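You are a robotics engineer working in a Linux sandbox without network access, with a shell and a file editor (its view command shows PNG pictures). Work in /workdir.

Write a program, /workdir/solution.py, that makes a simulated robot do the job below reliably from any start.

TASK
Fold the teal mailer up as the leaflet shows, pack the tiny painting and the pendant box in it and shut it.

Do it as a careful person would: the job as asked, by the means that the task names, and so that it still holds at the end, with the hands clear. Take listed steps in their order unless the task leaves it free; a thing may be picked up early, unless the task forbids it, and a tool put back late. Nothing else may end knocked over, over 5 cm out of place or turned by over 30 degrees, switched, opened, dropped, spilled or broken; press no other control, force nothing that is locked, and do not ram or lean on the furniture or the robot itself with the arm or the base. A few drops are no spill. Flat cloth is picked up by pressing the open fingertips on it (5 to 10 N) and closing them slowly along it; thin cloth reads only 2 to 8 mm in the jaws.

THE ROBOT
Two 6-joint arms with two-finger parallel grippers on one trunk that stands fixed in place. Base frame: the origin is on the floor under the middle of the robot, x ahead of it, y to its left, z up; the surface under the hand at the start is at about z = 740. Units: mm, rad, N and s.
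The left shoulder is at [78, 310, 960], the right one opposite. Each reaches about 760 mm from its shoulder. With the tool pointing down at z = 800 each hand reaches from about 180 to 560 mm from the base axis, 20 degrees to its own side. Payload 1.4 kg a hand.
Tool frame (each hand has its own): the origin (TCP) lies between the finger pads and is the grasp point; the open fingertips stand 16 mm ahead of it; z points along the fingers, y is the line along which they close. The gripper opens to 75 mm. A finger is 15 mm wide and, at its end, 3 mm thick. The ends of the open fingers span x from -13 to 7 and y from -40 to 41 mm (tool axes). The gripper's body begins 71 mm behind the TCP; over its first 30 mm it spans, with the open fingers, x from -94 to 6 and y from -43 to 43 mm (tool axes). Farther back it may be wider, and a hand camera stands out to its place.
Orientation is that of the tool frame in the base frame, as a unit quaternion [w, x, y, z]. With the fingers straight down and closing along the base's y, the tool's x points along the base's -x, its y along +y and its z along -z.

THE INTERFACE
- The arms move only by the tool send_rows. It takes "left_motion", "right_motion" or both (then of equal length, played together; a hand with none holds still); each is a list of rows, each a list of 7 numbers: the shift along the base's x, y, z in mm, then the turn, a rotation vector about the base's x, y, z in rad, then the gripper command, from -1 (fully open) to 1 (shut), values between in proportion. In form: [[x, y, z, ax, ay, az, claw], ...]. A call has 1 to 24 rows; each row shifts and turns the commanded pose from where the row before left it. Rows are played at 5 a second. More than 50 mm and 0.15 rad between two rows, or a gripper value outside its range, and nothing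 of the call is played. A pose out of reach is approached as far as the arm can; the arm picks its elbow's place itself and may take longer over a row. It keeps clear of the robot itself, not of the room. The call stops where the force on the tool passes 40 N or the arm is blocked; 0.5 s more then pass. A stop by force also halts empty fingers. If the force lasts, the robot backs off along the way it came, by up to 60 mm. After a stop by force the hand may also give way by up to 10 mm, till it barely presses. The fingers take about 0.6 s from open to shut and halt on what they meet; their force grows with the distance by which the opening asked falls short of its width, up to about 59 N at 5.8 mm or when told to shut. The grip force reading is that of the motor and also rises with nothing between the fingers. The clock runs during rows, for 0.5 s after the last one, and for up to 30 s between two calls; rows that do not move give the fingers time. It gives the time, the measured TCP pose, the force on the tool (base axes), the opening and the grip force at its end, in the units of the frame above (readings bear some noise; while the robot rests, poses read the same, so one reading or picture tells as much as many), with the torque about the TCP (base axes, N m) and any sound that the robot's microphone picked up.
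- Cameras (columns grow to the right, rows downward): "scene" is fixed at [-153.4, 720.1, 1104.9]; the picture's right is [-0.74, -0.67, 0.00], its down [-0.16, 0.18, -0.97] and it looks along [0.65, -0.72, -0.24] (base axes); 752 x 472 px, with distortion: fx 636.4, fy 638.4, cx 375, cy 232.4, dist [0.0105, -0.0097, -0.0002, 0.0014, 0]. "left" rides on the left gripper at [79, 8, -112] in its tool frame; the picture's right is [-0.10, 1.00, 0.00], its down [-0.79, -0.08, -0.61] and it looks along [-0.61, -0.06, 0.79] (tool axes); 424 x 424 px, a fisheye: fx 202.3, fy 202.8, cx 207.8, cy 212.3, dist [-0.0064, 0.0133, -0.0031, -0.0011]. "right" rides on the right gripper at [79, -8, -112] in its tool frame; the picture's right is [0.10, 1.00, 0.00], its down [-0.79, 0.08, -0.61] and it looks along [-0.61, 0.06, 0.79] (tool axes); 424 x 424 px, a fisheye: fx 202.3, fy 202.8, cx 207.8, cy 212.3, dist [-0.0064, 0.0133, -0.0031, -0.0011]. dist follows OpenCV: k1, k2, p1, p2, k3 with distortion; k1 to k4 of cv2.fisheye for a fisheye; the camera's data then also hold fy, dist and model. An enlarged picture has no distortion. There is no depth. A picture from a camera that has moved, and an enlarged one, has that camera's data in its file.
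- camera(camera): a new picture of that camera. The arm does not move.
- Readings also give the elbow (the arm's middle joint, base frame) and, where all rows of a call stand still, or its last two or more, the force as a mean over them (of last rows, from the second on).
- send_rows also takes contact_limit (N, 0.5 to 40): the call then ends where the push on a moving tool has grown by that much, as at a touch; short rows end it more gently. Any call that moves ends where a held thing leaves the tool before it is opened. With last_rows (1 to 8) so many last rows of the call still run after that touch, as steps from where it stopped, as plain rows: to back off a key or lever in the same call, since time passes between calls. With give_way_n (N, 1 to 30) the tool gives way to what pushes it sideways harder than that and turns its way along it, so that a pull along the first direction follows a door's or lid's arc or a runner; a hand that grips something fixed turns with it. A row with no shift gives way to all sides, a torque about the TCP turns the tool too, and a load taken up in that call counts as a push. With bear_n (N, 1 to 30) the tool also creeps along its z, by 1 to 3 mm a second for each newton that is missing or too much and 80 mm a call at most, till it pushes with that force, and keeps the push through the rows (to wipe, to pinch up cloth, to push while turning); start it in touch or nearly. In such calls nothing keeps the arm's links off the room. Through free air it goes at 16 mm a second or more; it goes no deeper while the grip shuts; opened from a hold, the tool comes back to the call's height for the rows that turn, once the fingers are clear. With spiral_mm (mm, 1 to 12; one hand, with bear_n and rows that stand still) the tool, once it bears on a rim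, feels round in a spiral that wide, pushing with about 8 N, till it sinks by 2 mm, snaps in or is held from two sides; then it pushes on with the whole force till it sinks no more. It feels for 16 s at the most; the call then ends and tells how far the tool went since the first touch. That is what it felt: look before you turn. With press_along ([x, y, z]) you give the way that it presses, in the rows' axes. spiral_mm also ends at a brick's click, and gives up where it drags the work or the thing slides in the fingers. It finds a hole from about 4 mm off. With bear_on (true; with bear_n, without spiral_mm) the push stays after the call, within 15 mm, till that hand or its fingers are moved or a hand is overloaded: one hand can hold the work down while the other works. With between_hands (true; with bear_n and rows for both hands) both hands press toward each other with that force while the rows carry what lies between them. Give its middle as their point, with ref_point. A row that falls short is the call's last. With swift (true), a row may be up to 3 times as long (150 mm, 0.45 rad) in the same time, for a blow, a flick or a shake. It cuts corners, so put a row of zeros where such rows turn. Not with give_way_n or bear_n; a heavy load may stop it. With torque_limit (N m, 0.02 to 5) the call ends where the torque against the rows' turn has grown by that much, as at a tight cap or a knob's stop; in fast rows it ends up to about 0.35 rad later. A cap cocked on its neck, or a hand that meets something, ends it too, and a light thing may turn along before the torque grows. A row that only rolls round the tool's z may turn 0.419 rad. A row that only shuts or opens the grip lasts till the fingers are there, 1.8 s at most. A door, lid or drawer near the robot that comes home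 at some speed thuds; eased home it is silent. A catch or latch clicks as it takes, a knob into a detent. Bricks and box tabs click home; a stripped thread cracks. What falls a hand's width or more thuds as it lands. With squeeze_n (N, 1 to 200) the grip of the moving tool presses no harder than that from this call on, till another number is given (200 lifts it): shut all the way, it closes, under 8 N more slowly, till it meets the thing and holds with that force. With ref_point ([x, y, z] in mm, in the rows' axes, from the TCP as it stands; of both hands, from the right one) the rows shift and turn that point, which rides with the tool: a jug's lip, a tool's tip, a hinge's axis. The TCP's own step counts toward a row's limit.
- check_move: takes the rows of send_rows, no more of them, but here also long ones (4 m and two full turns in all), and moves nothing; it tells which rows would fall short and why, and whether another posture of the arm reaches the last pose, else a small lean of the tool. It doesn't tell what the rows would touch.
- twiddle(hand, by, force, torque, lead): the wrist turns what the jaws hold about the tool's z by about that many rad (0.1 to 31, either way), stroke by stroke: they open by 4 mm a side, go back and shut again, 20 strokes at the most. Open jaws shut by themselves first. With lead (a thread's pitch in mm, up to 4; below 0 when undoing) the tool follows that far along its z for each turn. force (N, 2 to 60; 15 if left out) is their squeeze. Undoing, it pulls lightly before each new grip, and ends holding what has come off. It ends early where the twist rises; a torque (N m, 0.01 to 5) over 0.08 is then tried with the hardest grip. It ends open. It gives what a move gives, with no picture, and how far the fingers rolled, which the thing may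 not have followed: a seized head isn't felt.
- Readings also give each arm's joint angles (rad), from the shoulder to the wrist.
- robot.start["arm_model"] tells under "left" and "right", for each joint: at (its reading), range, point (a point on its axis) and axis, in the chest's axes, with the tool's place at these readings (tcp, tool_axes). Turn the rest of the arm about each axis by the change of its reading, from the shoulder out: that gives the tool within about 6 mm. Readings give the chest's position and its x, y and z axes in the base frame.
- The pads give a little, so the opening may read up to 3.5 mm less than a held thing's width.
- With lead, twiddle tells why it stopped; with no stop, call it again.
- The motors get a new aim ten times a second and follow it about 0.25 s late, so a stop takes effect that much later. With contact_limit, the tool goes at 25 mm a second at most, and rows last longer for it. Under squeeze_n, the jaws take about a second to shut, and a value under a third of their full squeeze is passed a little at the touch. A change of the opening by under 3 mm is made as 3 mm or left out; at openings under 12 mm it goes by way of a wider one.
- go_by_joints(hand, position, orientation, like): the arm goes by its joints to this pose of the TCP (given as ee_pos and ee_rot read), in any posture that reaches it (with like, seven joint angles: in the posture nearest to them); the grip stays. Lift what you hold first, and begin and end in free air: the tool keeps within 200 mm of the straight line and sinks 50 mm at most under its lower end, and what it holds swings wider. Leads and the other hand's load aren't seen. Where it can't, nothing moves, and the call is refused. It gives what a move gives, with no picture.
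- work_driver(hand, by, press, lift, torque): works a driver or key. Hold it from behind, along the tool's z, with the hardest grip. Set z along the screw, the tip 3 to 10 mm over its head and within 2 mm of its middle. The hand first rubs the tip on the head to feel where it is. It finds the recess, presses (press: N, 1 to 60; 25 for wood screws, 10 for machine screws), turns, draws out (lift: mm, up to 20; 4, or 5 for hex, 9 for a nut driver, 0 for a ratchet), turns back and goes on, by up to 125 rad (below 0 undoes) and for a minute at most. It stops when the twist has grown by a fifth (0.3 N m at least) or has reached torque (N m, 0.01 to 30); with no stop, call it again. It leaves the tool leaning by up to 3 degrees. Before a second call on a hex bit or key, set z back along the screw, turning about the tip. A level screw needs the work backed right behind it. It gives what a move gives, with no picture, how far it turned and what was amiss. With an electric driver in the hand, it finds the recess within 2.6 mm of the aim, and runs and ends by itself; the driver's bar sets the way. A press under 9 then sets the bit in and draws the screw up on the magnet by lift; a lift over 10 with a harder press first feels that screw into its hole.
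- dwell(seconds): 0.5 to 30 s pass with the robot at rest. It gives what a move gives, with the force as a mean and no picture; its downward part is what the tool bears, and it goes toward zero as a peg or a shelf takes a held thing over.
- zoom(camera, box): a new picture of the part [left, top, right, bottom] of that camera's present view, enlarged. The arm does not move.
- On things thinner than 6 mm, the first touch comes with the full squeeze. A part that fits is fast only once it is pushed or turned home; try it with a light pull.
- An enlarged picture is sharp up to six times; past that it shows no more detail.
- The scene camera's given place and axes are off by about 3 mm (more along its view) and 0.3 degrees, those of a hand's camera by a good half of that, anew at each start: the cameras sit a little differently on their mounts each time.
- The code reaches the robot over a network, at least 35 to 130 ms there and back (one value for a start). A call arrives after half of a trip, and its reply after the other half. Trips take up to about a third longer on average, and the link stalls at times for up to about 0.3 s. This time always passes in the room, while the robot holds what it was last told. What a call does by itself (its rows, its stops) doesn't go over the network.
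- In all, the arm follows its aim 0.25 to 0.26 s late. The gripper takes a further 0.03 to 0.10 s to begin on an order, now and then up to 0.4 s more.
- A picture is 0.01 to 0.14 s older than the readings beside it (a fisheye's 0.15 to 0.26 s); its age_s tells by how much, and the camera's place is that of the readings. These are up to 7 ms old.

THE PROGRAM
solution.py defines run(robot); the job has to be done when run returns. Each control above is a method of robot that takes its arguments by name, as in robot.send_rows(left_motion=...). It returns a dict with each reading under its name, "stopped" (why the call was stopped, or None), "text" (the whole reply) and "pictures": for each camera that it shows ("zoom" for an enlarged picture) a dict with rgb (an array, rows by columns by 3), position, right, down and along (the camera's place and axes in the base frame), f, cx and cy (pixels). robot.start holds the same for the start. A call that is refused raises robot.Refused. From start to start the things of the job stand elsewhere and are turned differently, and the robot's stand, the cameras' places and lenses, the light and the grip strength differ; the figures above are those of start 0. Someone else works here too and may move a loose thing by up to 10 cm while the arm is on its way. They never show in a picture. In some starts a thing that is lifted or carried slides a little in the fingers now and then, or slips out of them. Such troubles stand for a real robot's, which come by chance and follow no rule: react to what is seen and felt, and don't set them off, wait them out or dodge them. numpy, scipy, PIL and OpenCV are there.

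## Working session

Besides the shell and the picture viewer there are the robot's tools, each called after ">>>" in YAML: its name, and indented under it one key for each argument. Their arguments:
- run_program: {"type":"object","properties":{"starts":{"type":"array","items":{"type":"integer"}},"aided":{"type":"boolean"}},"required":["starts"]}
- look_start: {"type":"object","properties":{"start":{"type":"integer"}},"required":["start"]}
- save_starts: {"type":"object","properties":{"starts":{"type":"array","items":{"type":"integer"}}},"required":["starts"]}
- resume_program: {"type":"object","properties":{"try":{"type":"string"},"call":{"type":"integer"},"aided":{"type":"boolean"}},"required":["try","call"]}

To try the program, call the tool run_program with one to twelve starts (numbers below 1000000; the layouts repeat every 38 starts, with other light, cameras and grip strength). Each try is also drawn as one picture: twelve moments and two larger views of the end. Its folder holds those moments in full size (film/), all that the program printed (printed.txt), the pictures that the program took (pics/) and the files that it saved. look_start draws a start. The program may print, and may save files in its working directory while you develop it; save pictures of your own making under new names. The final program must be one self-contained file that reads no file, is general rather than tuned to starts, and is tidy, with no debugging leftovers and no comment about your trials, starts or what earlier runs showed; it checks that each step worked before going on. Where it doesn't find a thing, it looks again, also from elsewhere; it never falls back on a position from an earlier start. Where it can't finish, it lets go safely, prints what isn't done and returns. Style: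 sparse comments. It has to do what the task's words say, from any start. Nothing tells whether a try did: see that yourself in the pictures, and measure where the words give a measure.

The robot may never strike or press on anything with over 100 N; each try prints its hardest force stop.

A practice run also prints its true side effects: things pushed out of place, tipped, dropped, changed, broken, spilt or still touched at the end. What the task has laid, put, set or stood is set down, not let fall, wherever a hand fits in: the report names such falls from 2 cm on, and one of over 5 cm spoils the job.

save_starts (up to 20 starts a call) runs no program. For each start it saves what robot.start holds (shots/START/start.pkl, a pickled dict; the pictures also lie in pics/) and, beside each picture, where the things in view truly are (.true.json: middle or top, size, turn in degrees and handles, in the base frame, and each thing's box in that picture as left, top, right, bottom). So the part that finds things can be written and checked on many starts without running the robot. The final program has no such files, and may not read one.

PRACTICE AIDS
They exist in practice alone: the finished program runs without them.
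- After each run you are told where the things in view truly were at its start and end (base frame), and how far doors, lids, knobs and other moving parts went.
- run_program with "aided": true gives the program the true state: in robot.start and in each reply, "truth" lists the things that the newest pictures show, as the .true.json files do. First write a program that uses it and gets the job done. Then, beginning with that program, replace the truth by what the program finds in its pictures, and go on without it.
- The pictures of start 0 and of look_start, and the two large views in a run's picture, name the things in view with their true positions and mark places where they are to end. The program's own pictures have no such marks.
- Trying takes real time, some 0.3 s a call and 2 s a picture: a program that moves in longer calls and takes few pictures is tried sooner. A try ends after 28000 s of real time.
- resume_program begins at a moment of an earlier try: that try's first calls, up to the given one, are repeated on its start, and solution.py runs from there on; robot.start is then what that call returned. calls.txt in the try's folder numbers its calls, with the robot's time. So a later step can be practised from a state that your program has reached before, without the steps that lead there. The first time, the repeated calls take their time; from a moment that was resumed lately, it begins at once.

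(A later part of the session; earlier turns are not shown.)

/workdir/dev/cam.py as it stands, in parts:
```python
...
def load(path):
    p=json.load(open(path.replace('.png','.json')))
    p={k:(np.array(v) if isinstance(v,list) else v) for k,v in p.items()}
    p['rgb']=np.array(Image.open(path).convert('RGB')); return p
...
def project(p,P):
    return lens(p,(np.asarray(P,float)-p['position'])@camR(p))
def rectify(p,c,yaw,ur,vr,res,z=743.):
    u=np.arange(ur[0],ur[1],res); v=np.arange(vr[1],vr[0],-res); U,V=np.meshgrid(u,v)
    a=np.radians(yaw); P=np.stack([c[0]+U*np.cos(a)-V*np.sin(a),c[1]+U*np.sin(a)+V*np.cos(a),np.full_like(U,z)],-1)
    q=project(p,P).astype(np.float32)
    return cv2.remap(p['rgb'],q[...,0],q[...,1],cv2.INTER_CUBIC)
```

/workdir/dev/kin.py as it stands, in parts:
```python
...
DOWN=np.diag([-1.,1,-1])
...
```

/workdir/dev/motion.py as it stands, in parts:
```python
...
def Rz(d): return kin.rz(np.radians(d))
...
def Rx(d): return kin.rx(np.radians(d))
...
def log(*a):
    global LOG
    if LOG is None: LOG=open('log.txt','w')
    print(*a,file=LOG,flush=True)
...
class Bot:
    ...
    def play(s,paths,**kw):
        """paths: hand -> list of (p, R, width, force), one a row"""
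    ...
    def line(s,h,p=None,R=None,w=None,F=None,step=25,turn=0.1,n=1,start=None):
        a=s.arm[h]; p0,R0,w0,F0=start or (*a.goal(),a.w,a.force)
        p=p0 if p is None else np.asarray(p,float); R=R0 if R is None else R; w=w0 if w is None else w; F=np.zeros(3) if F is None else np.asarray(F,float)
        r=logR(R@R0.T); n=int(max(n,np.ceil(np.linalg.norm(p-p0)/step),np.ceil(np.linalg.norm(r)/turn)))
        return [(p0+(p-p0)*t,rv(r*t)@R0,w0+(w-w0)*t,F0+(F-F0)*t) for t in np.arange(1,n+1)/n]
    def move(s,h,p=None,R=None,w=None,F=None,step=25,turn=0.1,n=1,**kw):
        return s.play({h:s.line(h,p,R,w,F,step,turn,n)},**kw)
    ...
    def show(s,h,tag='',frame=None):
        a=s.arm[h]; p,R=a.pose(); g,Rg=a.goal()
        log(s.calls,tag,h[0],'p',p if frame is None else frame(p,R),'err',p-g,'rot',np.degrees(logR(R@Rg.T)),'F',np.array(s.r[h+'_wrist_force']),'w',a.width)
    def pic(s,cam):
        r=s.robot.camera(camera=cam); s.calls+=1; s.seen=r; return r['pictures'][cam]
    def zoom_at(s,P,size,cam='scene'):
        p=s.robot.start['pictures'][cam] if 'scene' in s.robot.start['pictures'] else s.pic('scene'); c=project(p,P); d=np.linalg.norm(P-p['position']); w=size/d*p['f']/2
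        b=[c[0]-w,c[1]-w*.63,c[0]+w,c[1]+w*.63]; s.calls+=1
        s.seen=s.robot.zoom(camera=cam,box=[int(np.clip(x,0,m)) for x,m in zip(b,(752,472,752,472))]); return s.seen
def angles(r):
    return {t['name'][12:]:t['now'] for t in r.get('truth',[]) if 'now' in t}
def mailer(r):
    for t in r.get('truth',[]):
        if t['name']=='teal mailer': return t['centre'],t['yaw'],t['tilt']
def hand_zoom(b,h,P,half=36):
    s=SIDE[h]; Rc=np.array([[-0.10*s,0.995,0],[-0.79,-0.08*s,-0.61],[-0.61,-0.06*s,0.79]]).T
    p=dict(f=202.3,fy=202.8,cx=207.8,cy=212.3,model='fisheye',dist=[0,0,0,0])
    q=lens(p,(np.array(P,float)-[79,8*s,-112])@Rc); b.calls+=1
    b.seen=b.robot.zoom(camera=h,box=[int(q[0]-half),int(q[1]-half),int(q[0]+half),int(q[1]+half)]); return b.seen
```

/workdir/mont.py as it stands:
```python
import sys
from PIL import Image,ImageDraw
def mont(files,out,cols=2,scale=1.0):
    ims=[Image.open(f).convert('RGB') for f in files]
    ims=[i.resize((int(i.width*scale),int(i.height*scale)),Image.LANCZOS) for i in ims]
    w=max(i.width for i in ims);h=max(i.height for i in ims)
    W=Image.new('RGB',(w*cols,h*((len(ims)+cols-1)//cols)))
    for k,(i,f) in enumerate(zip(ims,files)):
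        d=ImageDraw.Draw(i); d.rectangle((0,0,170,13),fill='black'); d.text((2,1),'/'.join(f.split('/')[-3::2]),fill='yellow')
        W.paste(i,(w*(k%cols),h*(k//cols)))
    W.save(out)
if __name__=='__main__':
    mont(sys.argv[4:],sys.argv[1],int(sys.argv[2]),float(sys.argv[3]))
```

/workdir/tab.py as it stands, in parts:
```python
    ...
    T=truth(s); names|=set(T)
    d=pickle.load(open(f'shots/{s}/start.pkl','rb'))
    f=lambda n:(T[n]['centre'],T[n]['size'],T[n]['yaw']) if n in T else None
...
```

```bash
cd /workdir; d=$(ls -d runs/* | tail -1); cat $d/log.txt; python3 mont.py v/a.png 4 0.85 $(ls $d/pics/*zoom.png)
```

```text
3  l p [426.7  44.  750.6] err [-2.9 -0.8 -4.4] rot [ 0.4  0.5 -0. ] F [-0.8  0.5 13. ] w 0.0
4 222 120 r p [220.9  -0.4 119.3] err [-0.6  1.2 -0.9] rot [-0.2  0.3  0.6] F [-3.5 -0.1 -0.6] w 75.1
5 222 25 r p [220.3  -5.6  22.4] err [-4.8  2.2 -2.8] rot [-0.3  1.5 -0.1] F [ 0.5 -0.1  0.1] w 75.1
6 220 0 r p [219.5  -2.5  -1.9] err [-2.2  0.7 -2. ] rot [-0.1  0.6 -0.1] F [ 0.3 -1.   4.5] w 75.1
7 211 0 r p [209.7  -0.2  -0.9] err [-0.   1.2 -0.6] rot [0.4 0.2 0.1] F [-1.9 -4.7  2.4] w 75.1
    push ([424.0, -20.0, 741.0], -95.0, 0) {}
9 210 8 r p [209.5  -0.2  10.1] err [0.1 0.8 2.4] rot [ 0.4  0.3 -0.1] F [-0.5 -3.7 -1.5] w 75.1
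    up ([424.0, -20.0, 741.0], -95.0, 0) {'right inner wall': 1.9, 'right wall top': 2.2, 'right outer wall': 2.9}
11 210 10 r p [211.   -0.4  10.4] err [-0.1 -0.5  0.1] rot [-0.8  0.3 -0.5] F [-0.2 -3.2  0.1] w 75.1
    tilt ([424.0, -20.0, 741.0], -95.0, 0) {'right inner wall': 1.9, 'right wall top': 2.2, 'right outer wall': 3.5}
13 210 10 r p [204.3   0.   11.7] err [1.  5.4 1.7] rot [0.4 0.7 0.2] F [-2.6  1.9  1. ] w 75.1
    tilt ([424.0, -20.0, 741.0], -95.0, 0) {'right inner wall': 1.2, 'right wall top': 1.1}
15 222 25 r p [215.9   3.   27.6] err [2.9 5.  3.4] rot [ 1.7 -0.7  0.4] F [-0.2 -1.  -0.9] w 75.1
16 220 0 r p [221.2  -2.5  -1.2] err [-2.2 -0.9 -1.4] rot [-0.3  0.6 -0.2] F [-0.4 -0.8  5.1] w 74.9
17 211 0 r p [209.5   0.7  -1. ] err [ 0.8  1.6 -1.3] rot [-0.4  0.2  0.2] F [-3.9 -4.   1.3] w 75.1
    push ([424.0, -20.0, 741.0], -95.0, 0) {'right inner wall': 1.2, 'right wall top': 1.1}
19 210 8 r p [209.    0.9   8. ] err [ 1.1  1.6 -0.1] rot [-0.3  0.1  0. ] F [-1.3 -3.  -1.7] w 75.1
    up ([424.0, -20.0, 741.0], -95.0, 0) {'right inner wall': 1.6, 'right wall top': 1.9, 'right outer wall': 3.6}
21 210 10 r p [207.2   0.3  11.1] err [1.  2.7 1.1] rot [ 0.   0.5 -0.3] F [-0.7 -0.9  0.9] w 75.1
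    tilt ([424.0, -20.0, 741.0], -95.0, 0) {'right inner wall': 2.9, 'right wall top': 3.4, 'right outer wall': 6.2}
23 210 10 r p [203.6   0.7  11.1] err [1.6 6.2 1.1] rot [0.2 0.5 0.3] F [-0.9  0.1  0.9] w 75.1
    tilt ([424.0, -20.0, 741.0], -95.0, 0) {'right inner wall': 3.4, 'right wall top': 3.6, 'right outer wall': 5.9}
25 222 25 r p [217.8   1.7  28.8] err [1.6 3.3 4.1] rot [ 1.1 -0.5  0.3] F [ 1.8 -1.4  0.3] w 75.1
26 220 0 r p [222.   -0.3  -0.8] err [-0.1 -1.7 -1. ] rot [-0.5  0.5 -0.2] F [-0.2 -1.6  4.8] w 74.9
27 211 0 r p [211.6  -0.5   0. ] err [-0.4 -0.2 -0.1] rot [-0.5  0.2  0.1] F [ 1.5 -4.4 -0.1] w 75.1
    push ([424.0, -20.0, 741.0], -95.0, 0) {'right inner wall': 0.6}
29 210 8 r p [201.   -5.6   8.8] err [-4.2  9.5  0.9] rot [0.7 1.1 0.9] F [ 0.7  0.  -2. ] w 75.1
    up ([424.0, -20.0, 741.0], -95.0, 0) {}
31 210 10 r p [204.1  -1.   11.4] err [0.2 5.6 1.4] rot [0.5 1.  0.3] F [-2.   2.   1.1] w 75.1
    tilt ([424.0, -20.0, 741.0], -95.0, 0) {}
33 210 10 r p [199.1  -2.4  15.4] err [-0.9  9.4  5.5] rot [2.3 0.7 0.4] F [ 2.7 -1.8 -0.9] w 75.1
    tilt ([424.0, -20.0, 741.0], -95.0, 0) {}
```

View /workdir/v/a.png

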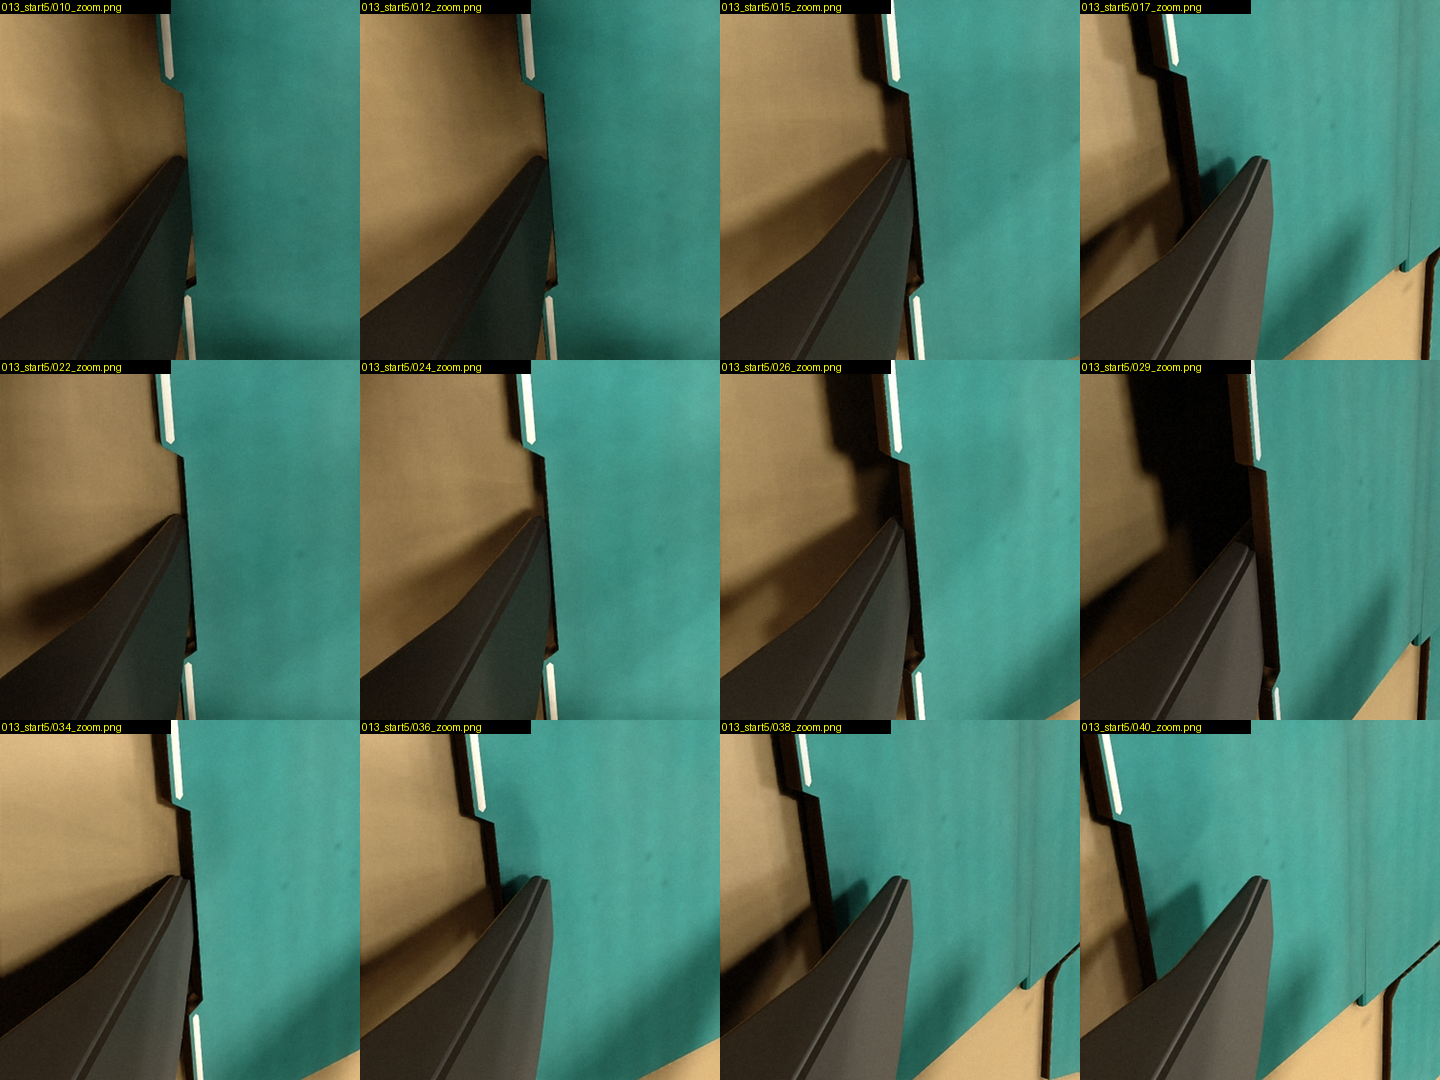

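```bash
cd /workdir; cat > solution.py <<'E'
import sys; sys.path.insert(0,'/workdir/dev')
from motion import *
def run(robot):
    b=Bot(robot)
    b.arm['right'].off=np.radians([0.53,-0.13,0.38,-0.44,1.56,-2.19]); b.arm['left'].off=np.radians([0.02,0.46,-0.53,1.17,1.21,-1.81])
    c,yaw,_=mailer(robot.start); B=Rz(yaw); c=np.array([c[0],c[1],740.])
    W=lambda u,v,z: c+B@[u,v,z]
    def look(tag):
        r=b.zoom_at(W(100,0,50),450); A=angles(r); log('   ',tag,mailer(r),{k:v for k,v in A.items() if abs(v)>0.5}); return A
    h='left'; R=Rx(-45)@DOWN
    b.move(h,W(-65,0,150),R,w=0)
    b.move(h,W(-65,0,15),n=8)
    b.move(h,F=[0,0,-14],n=3); b.show(h)
    h='right'
    B0=Rz(yaw+90); tip=np.array([0,-37.5,16])
    fr=lambda p,R: B.T@(p+R@tip-c)
    def wp(u,z,tilt,F=(0,0,0),w=75):
        tip[1]=-w/2
        R=B0@Rx(tilt)@DOWN; return W(u,0,z)-R@tip,R,w,B@np.array(F,float)
    def go(u,z,tilt,F=(0,0,0),w=75,**kw):
        b.move(h,*wp(u,z,tilt,F,w),**kw); b.show(h,'%d %d'%(u,z),fr)
    go(222,120,10)
    for t in (18,15,12,20):
        go(222,25,t,n=4)
        go(220,0,t,(0,0,-1),n=6); go(211,0,t,(-5,0,-2),n=5)
        b.play({h:[wp(211,z,t+k,(-5,0,0)) for z,k in((1,0),(4,3),(7,10),(9,18),(10,26),(10,34),(10,42))]+[wp(u,9,60,(-2,0,0)) for u in(205,198,190)]})
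        hand_zoom(b,h,tip)
        if angles(b.seen).get('right outer wall',0)>3: break
    go(160,22,60,n=5); look('in')
    pol=lambda r,a:(88+r*np.cos(np.radians(a))+1.5*np.sin(np.radians(a)),1.5+r*np.sin(np.radians(a)))
    go(135,30,60,n=5,w=75); look('in')
    for a in (60,90,120,150):
        go(*pol(48,a),60 if a<130 else 45,w=75 if a<70 else 20,step=5); look(a)
        if a>70:
            go(*pol(50,20),60,w=20,step=8); look('back'); robot.dwell(seconds=10); look('later')
E
```

```text
(no output)
```

>>> run_program:
  starts: [5]
  aided: true

```text
start 5: the program ran to its end; ended at 82 s after 38 calls; force stops 0; side effects: post box is still touched; post box right side is still touched; picture: runs/014_start5/film.png
truly, at the start (base frame, mm): teal mailer middle [424.0, -20.0, 741.0], turned -95.0 degrees; tiny painting middle [520.0, 312.0, 748.0], turned -130.0 degrees; teal mailer inside top [428.0, -20.0, 743.0], turned -95.0 degrees; pendant box middle [666.0, -204.0, 749.0], turned -121.0 degrees; teal mailer right inner wall middle [408.0, -202.0, 741.0], turned to 0.0 degrees (shut 90.0, open 0.0); teal mailer right wall top middle [411.0, -170.0, 741.0], turned to 0.0 degrees (shut 90.0, open 0.0); teal mailer left inner wall middle [440.0, 162.0, 741.0], turned to 0.0 degrees (shut 90.0, open 0.0); teal mailer right front ear middle [333.0, -121.0, 741.0], turned to -0.0 degrees (shut 90.0, open 0.0); teal mailer right outer wall middle [414.0, -137.0, 741.0], turned to -0.0 degrees (shut 90.0, open 0.0); teal mailer left wall top middle [437.0, 130.0, 741.0], turned to 0.0 degrees (shut 90.0, open 0.0); teal mailer left front ear middle [352.0, 96.0, 741.0], turned to -0.0 degrees (shut 90.0, open 0.0)
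truly, at the end (base frame, mm): teal mailer middle [426.0, -17.0, 741.0], turned -95.0 degrees; tiny painting middle [520.0, 312.0, 748.0], turned -130.0 degrees; teal mailer inside top [430.0, -18.0, 743.0], turned -95.0 degrees; pendant box middle [666.0, -204.0, 749.0], turned -121.0 degrees; teal mailer right wall top middle [413.0, -152.0, 782.0], turned to -24.5 degrees (shut 90.0, open 0.0); teal mailer right inner wall middle [410.0, -183.0, 791.0], turned to -1.0 degrees (shut 90.0, open 0.0); teal mailer right outer wall middle [415.0, -127.0, 761.0], turned to 41.9 degrees (shut 90.0, open 0.0); teal mailer left outer wall middle [437.0, 100.0, 742.0], turned to 0.0 degrees (shut 90.0, open 0.0); teal mailer left wall top middle [440.0, 133.0, 742.0], turned to -0.0 degrees (shut 90.0, open 0.0); teal mailer right back ear middle [497.0, -133.0, 742.0], turned to 0.0 degrees (shut 90.0, open 0.0); teal mailer left back ear middle [518.0, 83.0, 742.0], turned to 0.0 degrees (shut 90.0, open 0.0); teal mailer left front ear middle [354.0, 99.0, 742.0], turned to 0.0 degrees (shut 90.0, open 0.0); teal mailer right front ear middle [334.0, -118.0, 742.0], turned to 0.0 degrees (shut 90.0, open 0.0); teal mailer back wall middle [509.0, -25.0, 742.0], turned to 0.0 degrees (shut 90.0, open 0.0); teal mailer front wall middle [343.0, -10.0, 742.0], turned to 0.0 degrees (shut 90.0, open 0.0); teal mailer left inner wall middle [443.0, 165.0, 742.0], turned to -0.0 degrees (shut 90.0, open 0.0)
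truly, parts that move: teal mailer right inner wall turns from 90 (shut) to 0 (open) degrees: 0 at the start, -15.7 to 5.9 on the way, -1 at the end; teal mailer right wall top turns from 90 (shut) to 0 (open) degrees: 0 at the start, -60.1 to 6.8 on the way, -24.5 at the end; teal mailer left inner wall turns from 90 (shut) to 0 (open) degrees: 0 at the start, 0 to 0 on the way, -0 at the end; teal mailer right front ear turns from 90 (shut) to 0 (open) degrees: -0 at the start, -0 to -0 on the way, 0 at the end; teal mailer right outer wall turns from 90 (shut) to 0 (open) degrees: -0 at the start, -0 to 110.8 on the way, 41.9 at the end; teal mailer left wall top turns from 90 (shut) to 0 (open) degrees: 0 at the start, 0 to 0 on the way, -0 at the end; teal mailer left front ear turns from 90 (shut) to 0 (open) degrees: -0 at the start, -0 to -0 on the way, 0 at the end; teal mailer left outer wall turns from 90 (shut) to 0 (open) degrees: -0 at the start, -0 to -0 on the way, 0 at the end
```

```bash
cd /workdir; d=$(ls -d runs/* | tail -1); cat $d/log.txt | cut -c1-150; python3 mont.py v/a.png 3 0.6 $(ls $d/pics/*zoom.png | tail -12 | sed -n '1p;3p;4p;5p;7p;8p;10p;11p;12p')
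```

```text
3  l p [428.1  43.4 750.4] err [-1.6 -1.3 -4.6] rot [0.3 0.2 0.1] F [-0.4  0.2 14.6] w 0.0
4 222 120 r p [221.2  -0.5 119.5] err [-0.7  0.9 -0.5] rot [-0.1  0.3  0.6] F [-3.4 -0.2 -0.6] w 75.1
5 222 25 r p [223.4  -2.2  21.8] err [-1.9 -1.  -3.4] rot [-0.4  0.9 -0.1] F [0.6 0.5 0.3] w 75.1
6 220 0 r p [219.6  -2.   -1.5] err [-1.5  0.6 -1.6] rot [-0.   0.7 -0.1] F [-0.2 -1.2  4.8] w 75.1
7 211 0 r p [210.1  -1.   -1.2] err [-0.8  1.  -1.2] rot [-0.   0.3  0. ] F [-2.1 -6.3  3.1] w 75.1
10 222 25 r p [216.3   2.3  26.1] err [2.4 4.9 2. ] rot [ 1.5 -0.5  0.3] F [ 0.1 -0.8 -1.7] w 75.1
11 220 0 r p [221.5  -3.1  -1.5] err [-2.9 -1.1 -1.6] rot [-0.2  0.7 -0.1] F [ 0.3 -0.8  4.9] w 74.9
12 211 0 r p [209.4  -1.   -1.4] err [-0.7  1.8 -1.6] rot [-0.3  0.4  0.1] F [-4.2 -5.3  2.4] w 75.1
15 160 22 r p [162.1  -0.   19.6] err [ 0.1 -1.9 -2.4] rot [-0.2  0.4  0.3] F [ 1.3 -2.  -2.5] w 75.1
    in ([424.0, -20.0, 741.0], -95.0, 0) {'right inner wall': 5.9, 'right wall top': 6.8, 'right outer wall': 14.5}
17 135 30 r p [140.5  -0.7  23.7] err [-1.  -4.6 -6.4] rot [-1.2  0.2 -0.3] F [ 2.  -2.2 -2. ] w 75.1
    in ([424.0, -20.0, 741.0], -95.0, 0) {'right wall top': 3.1, 'right inner wall': 1.4, 'right outer wall': 26.6}
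19 113 43 r p [119.1  -0.1  38.3] err [-0.3 -4.8 -4.9] rot [-1.4  0.4 -0.5] F [ 1.8 -3.7 -1.5] w 75.1
    60 ([424.0, -20.0, 741.0], -95.0, 0) {'right inner wall': 1.3, 'right wall top': 1.2, 'right outer wall': 52.7}
21 89 49 r p [94.3  1.3 51.4] err [ 0.9 -4.8  1.9] rot [-0.3  0.5 -0.7] F [-1.9 -3.9  5.9] w 20.0
    90 ([425.0, -20.0, 741.0], -95.0, 0) {'right wall top': -25.7, 'right inner wall': -15.7, 'right outer wall': 84.0}
23 135 18 r p [133.1   3.8  23.2] err [4.  1.7 4.4] rot [ 1.2 -0.1  0. ] F [0.1 0.7 1.3] w 19.6
    back ([425.0, -20.0, 741.0], -95.0, 0) {'right wall top': -9.9, 'right inner wall': -3.4, 'right outer wall': 39.9}
    later ([425.0, -20.0, 741.0], -95.0, 0) {'right wall top': -9.9, 'right inner wall': -3.4, 'right outer wall': 39.9}
26 65 43 r p [70.3  1.1 43.2] err [ 0.6 -4.7  0.3] rot [-1.2  0.2 -0.7] F [ 1.4 -3.4  0.2] w 20.0
    120 ([425.0, -18.0, 741.0], -95.0, 0) {'right wall top': -59.8, 'right inner wall': -13.9, 'right outer wall': 110.8}
28 135 18 r p [135.1   4.8  19.2] err [4.7 0.  0.6] rot [-0.4 -0.4 -0.3] F [-2.5  0.9  1.8] w 19.6
    back ([425.0, -18.0, 741.0], -95.0, 0) {'right wall top': -24.1, 'right inner wall': -1.9, 'right outer wall': 42.8}
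    later ([425.0, -18.0, 741.0], -95.0, 0) {'right wall top': -24.1, 'right inner wall': -1.9, 'right outer wall': 42.6}
31 47 25 r p [72.1 -2.4 34.5] err [ -4.  -23.6   9.2] rot [-3.   2.1 -1.3] F [ -4.  -12.6   9.8] w 23.2
    150 ([425.0, -18.0, 741.0], -95.0, 0) {'right wall top': -60.1, 'right outer wall': 107.4, 'right inner wall': -4.4}
33 135 18 r p [135.    3.5  18.1] err [ 3.4  0.4 -0.4] rot [-0.6 -0.3 -0.2] F [-1.9  1.1  1. ] w 19.8
    back ([426.0, -17.0, 741.0], -95.0, 0) {'right wall top': -24.5, 'right inner wall': -1.0, 'right outer wall': 41.8}
    later ([426.0, -17.0, 741.0], -95.0, 0) {'right wall top': -24.5, 'right inner wall': -1.0, 'right outer wall': 41.9}
```

View /workdir/v/a.png

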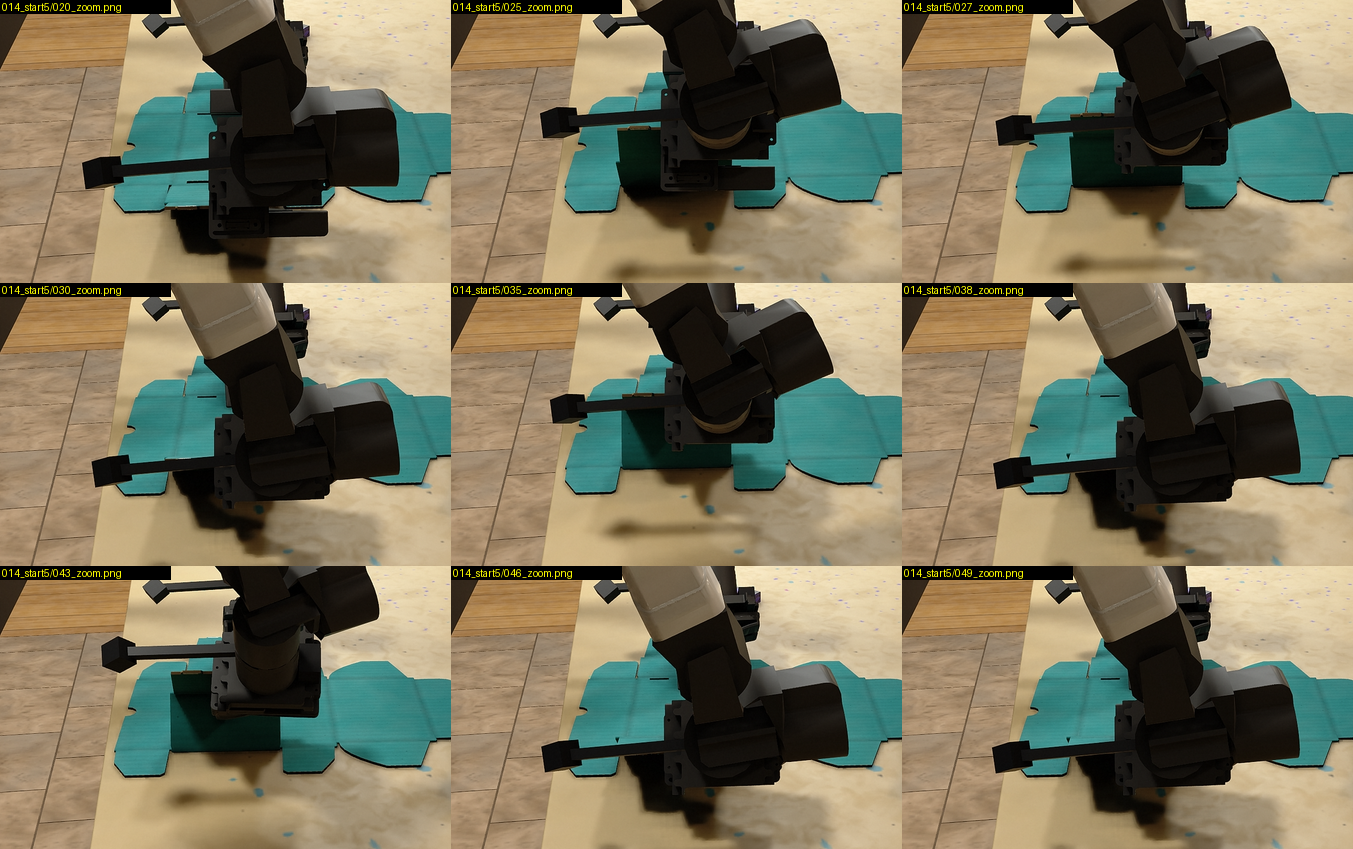

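```bash
cd /workdir; python3 - <<'E'
s=open('solution.py').read()
i=s.index("    go(160,22,60,n=5)")
s=s[:i]+'''    go(160,22,60,n=5)
    pol=lambda r,a:(88+r*np.cos(np.radians(a))+3*np.sin(np.radians(a)),1.5+r*np.sin(np.radians(a))-3*np.cos(np.radians(a)))
    go(135,30,60,n=5); go(*pol(48,60),60,step=5); look('held')
    go(170,20,60,step=8); go(225,15,60,step=8); look('free'); go(225,12,65,w=0,n=4)
    for a in (75,90,110,130,150,170):
        go(150,10,65,w=0,step=10)
        P=[wp(*pol(48,k),65 if k<90 else 65-(k-90)*.6,w=0) for k in np.arange(20,a+.1,5)]
        b.play({h:P}); b.show(h,'',fr); look(a)
        go(*pol(130,max(20,a-80)),65,w=0,step=10); go(225,12,65,w=0,step=15); look('back')
    robot.dwell(seconds=20); look('later')
'''
open('solution.py','w').write(s)
E
```

```text
(no output)
```

>>> run_program:
  starts: [5]
  aided: true

```text
start 5: the program ran to its end; ended at 132 s after 62 calls; force stops 0; side effects: post box is still touched; picture: runs/015_start5/film.png
truly, at the start (base frame, mm): teal mailer middle [424.0, -20.0, 741.0], turned -95.0 degrees; tiny painting middle [520.0, 312.0, 748.0], turned -130.0 degrees; teal mailer inside top [428.0, -20.0, 743.0], turned -95.0 degrees; pendant box middle [666.0, -204.0, 749.0], turned -121.0 degrees; teal mailer right inner wall middle [408.0, -202.0, 741.0], turned to 0.0 degrees (shut 90.0, open 0.0); teal mailer right wall top middle [411.0, -170.0, 741.0], turned to 0.0 degrees (shut 90.0, open 0.0); teal mailer left inner wall middle [440.0, 162.0, 741.0], turned to 0.0 degrees (shut 90.0, open 0.0); teal mailer right front ear middle [333.0, -121.0, 741.0], turned to -0.0 degrees (shut 90.0, open 0.0); teal mailer right outer wall middle [414.0, -137.0,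 741.0], turned to -0.0 degrees (shut 90.0, open 0.0); teal mailer left wall top middle [437.0, 130.0, 741.0], turned to 0.0 degrees (shut 90.0, open 0.0); teal mailer left front ear middle [352.0, 96.0, 741.0], turned to -0.0 degrees (shut 90.0, open 0.0)
truly, at the end (base frame, mm): teal mailer middle [425.0, -20.0, 741.0], turned -95.0 degrees; tiny painting middle [520.0, 312.0, 748.0], turned -130.0 degrees; teal mailer inside top [429.0, -20.0, 743.0], turned -95.0 degrees; pendant box middle [666.0, -204.0, 749.0], turned -121.0 degrees; teal mailer left outer wall middle [434.0, 98.0, 742.0], turned to 0.0 degrees (shut 90.0, open 0.0); teal mailer right inner wall middle [412.0, -185.0, 796.0], turned to -1.4 degrees (shut 90.0, open 0.0); teal mailer left wall top middle [437.0, 131.0, 742.0], turned to -0.0 degrees (shut 90.0, open 0.0); teal mailer left back ear middle [515.0, 82.0, 742.0], turned to 0.1 degrees (shut 90.0, open 0.0); teal mailer left front ear middle [352.0, 95.0, 742.0], turned to 0.0 degrees (shut 90.0, open 0.0); teal mailer right wall top middle [414.0, -158.0, 778.0], turned to -1.6 degrees (shut 90.0, open 0.0); teal mailer back wall middle [508.0, -26.0, 742.0], turned to 0.0 degrees (shut 90.0, open 0.0); teal mailer front wall middle [342.0, -13.0, 742.0], turned to 0.0 degrees (shut 90.0, open 0.0); teal mailer left inner wall middle [440.0, 163.0, 742.0], turned to -0.0 degrees (shut 90.0, open 0.0); teal mailer right outer wall middle [416.0, -131.0, 759.0], turned to 36.1 degrees (shut 90.0, open 0.0); teal mailer right back ear middle [498.0, -134.0, 742.0], turned to 0.0 degrees (shut 90.0, open 0.0); teal mailer right front ear middle [334.0, -121.0, 742.0], turned to 0.0 degrees (shut 90.0, open 0.0)
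truly, parts that move: teal mailer right inner wall turns from 90 (shut) to 0 (open) degrees: 0 at the start, -1.4 to 6.2 on the way, -1.4 at the end; teal mailer right wall top turns from 90 (shut) to 0 (open) degrees: 0 at the start, -1.6 to 7.1 on the way, -1.6 at the end; teal mailer left inner wall turns from 90 (shut) to 0 (open) degrees: 0 at the start, 0 to 0 on the way, -0 at the end; teal mailer right front ear turns from 90 (shut) to 0 (open) degrees: -0 at the start, -0 to -0 on the way, 0 at the end; teal mailer right outer wall turns from 90 (shut) to 0 (open) degrees: -0 at the start, -0 to 141.6 on the way, 36.1 at the end; teal mailer left wall top turns from 90 (shut) to 0 (open) degrees: 0 at the start, 0 to 0 on the way, -0 at the end; teal mailer left front ear turns from 90 (shut) to 0 (open) degrees: -0 at the start, -0 to 0.1 on the way, 0 at the end; teal mailer left outer wall turns from 90 (shut) to 0 (open) degrees: -0 at the start, -0 to 0.1 on the way, 0 at the end
```

```bash
cd /workdir; d=$(ls -d runs/* | tail -1); grep -A1 -E '^[0-9]+  r' $d/log.txt | cut -c1-150; grep -E 'back|later|free|held' $d/log.txt; python3 mont.py v/a.png 3 0.6 $(ls $d/pics/*zoom.png | tail -7 | head -6)
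```

```text
24  r p [106.2  -0.6  43. ] err [-0.8 -2.7 -3.9] rot [-1.   0.4 -0.3] F [ 2.  -2.6 -2.1] w 0.0
    75 ([425.0, -19.0, 741.0], -95.0, 0) {'right wall top': 1.3, 'right outer wall': 70.3, 'right inner wall': 1.4}
--
30  r p [93.6  0.3 46.3] err [ 0.  -2.5 -3.1] rot [-0.7  0.4 -0.5] F [ 1.7 -2.  -1.5] w 0.0
    90 ([425.0, -19.0, 741.0], -95.0, 0) {'right wall top': 1.3, 'right outer wall': 85.4, 'right inner wall': 1.2}
--
36  r p [73.3  3.5 49.3] err [3.5 0.8 1.7] rot [ 0.2 -0.2 -0.2] F [-0.2 -1.3 -1.5] w 0.0
    110 ([425.0, -19.0, 741.0], -95.0, 0) {'right wall top': 1.2, 'right outer wall': 107.7, 'right inner wall': 1.2}
--
42  r p [55.2  4.7 45.4] err [5.  3.6 5.1] rot [ 0.9 -0.7  0.2] F [-0.4 -0.3 -1.3] w 0.0
    130 ([425.0, -19.0, 741.0], -95.0, 0) {'right wall top': 1.2, 'right outer wall': 127.3, 'right inner wall': 1.2}
--
49  r p [46.   2.4 35.9] err [2.5 1.5 7.6] rot [ 1.1  0.2 -0.3] F [-2.3 -3.4  5.3] w 0.0
    150 ([425.0, -20.0, 741.0], -95.0, 0) {'right wall top': 1.2, 'right outer wall': 139.8, 'right inner wall': 1.2}
--
56  r p [43.2  1.4 35. ] err [ 1.4 -2.3 22.2] rot [ 0.6  0.7 -0.3] F [-3.3 -6.3 11.2] w 0.0
    170 ([425.0, -20.0, 741.0], -95.0, 0) {'right wall top': 1.2, 'right outer wall': 141.6, 'right inner wall': 1.2}
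    held ([425.0, -19.0, 741.0], -95.0, 0) {'right wall top': 1.2, 'right inner wall': 1.3, 'right outer wall': 49.5}
    free ([425.0, -19.0, 741.0], -95.0, 0) {'right inner wall': 1.2, 'right wall top': 1.2, 'right outer wall': 21.0}
    back ([425.0, -19.0, 741.0], -95.0, 0) {'right inner wall': 1.2, 'right wall top': 1.3, 'right outer wall': 31.5}
    back ([425.0, -19.0, 741.0], -95.0, 0) {'right inner wall': 1.2, 'right wall top': 1.2, 'right outer wall': 39.6}
    back ([425.0, -19.0, 741.0], -95.0, 0) {'right inner wall': 1.2, 'right wall top': 1.2, 'right outer wall': 52.2}
    back ([425.0, -20.0, 741.0], -95.0, 0) {'right inner wall': 1.2, 'right wall top': 1.2, 'right outer wall': 62.3}
    back ([425.0, -20.0, 741.0], -95.0, 0) {'right wall top': 1.2, 'right outer wall': 72.7, 'right inner wall': 1.2}
    back ([425.0, -19.0, 741.0], -95.0, 0) {'right inner wall': -1.4, 'right wall top': -1.6, 'right outer wall': 35.6}
    later ([425.0, -20.0, 741.0], -95.0, 0) {'right inner wall': -1.4, 'right wall top': -1.6, 'right outer wall': 36.1}
```

View /workdir/v/a.png

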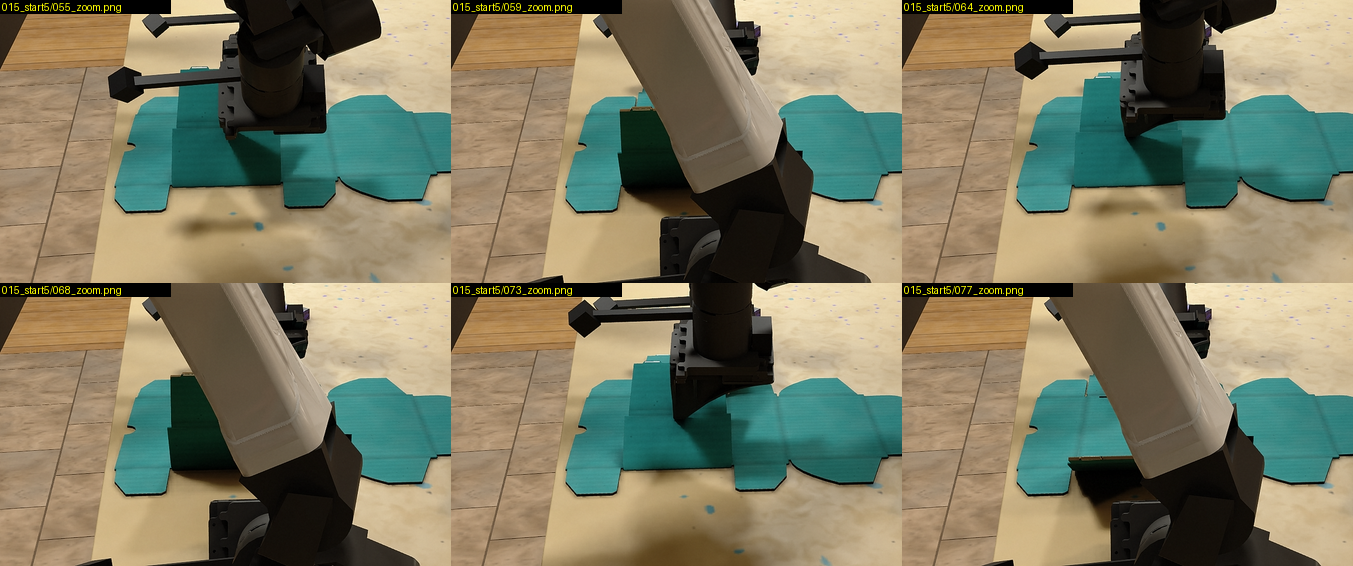

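```bash
cd /workdir
cat > t.py <<'E'
import sys,glob; sys.path.insert(0,'dev')
from motion import *; import cv2; from tab import truth
from PIL import Image
T=[]
for s in range(38):
    d=pickle.load(open(f'shots/{s}/start.pkl','rb'))
    ims=[rectify(d['pictures'][c],(0,0),-90,(-650,650),(50,1000),5.2,741) for c in('scene','left','right')]
    im=ims[0].copy(); e=im.sum(2)==0; im[e]=np.maximum(ims[1],ims[2])[e]
    for x in(200,400,600,800): cv2.line(im,(0,int((1000-x)/5.2)),(250,int((1000-x)/5.2)),(255,0,0),1)
    cv2.line(im,(125,0),(125,200),(255,0,0),1); cv2.putText(im,str(s),(2,14),0,.5,(255,255,0),2)
    T.append(im)
T+= [T[0]*0]*4
Image.fromarray(np.vstack([np.hstack(T[i:i+6]) for i in range(0,42,6)])).save('v/a.png')
E
python3 t.py
```

```text
(no output)
```

View /workdir/v/a.png

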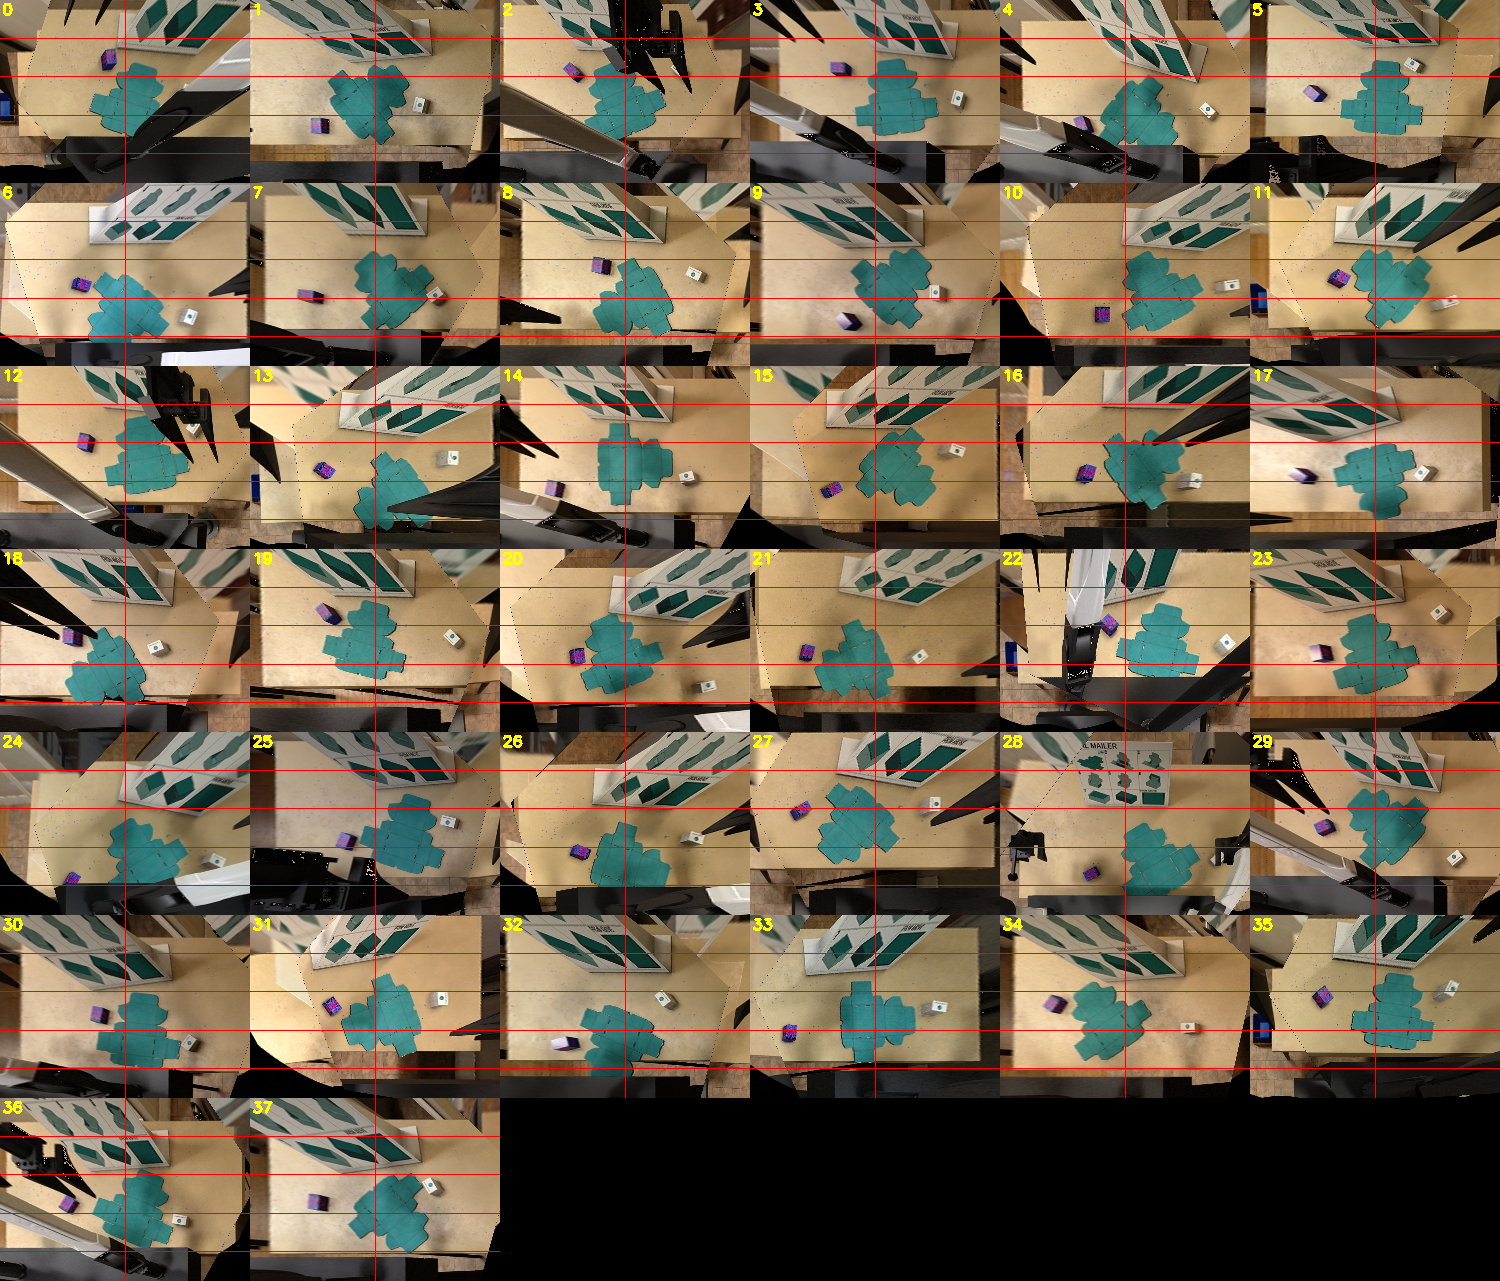

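```bash
cd /workdir; cat > t.py <<'E'
import sys,glob; sys.path.insert(0,'dev')
from motion import *; from scipy.optimize import least_squares
C=lambda s:pickle.load(open(f'shots/{s}/start.pkl','rb'))['pictures']['scene']
def tri(obs):
    r=least_squares(lambda X:np.concatenate([project(C(s),X)-q for s,q in obs]),[150,-400,850]); return r.x,r.fun
print(tri([(3,(341,345)),(4,(330,353)),(28,(440,420))]))
print(tri([(3,(341,385)),(4,(330,408))]))
def onz(s,q,z): return least_squares(lambda X:project(C(s),[*X,z])-q,[100,0]).x
for s,q in((28,(200,90)),(28,(108,153)),(3,(160,412)),(28,(235,305))): print(onz(s,q,850))
E
python3 t.py; cat > t2.py <<'E'
import os
for g in('osmesa','egl'):
    if os.system(f'MUJOCO_GL={g} python3 -c "import mujoco;m=mujoco.MjModel.from_xml_string(\'<mujoco/>\');r=mujoco.Renderer(m,100,100);print(\'{g} ok\')" 2>/dev/null'): print(g,'no')
E
python3 t2.py
```

```text
(array([ 159.5, -439.6,  860.5]), array([ 1.1,  2. , -2.7, -1.1,  4.5, -0.6]))
(array([ 144.6, -463. ,  820.5]), array([ 2. ,  0.4, -1.4, -0.3]))
[155.5 438. ]
[-87.1 439.3]
[ -75.1 -420. ]
[-51.4   1.7]
osmesa no
egl no
```

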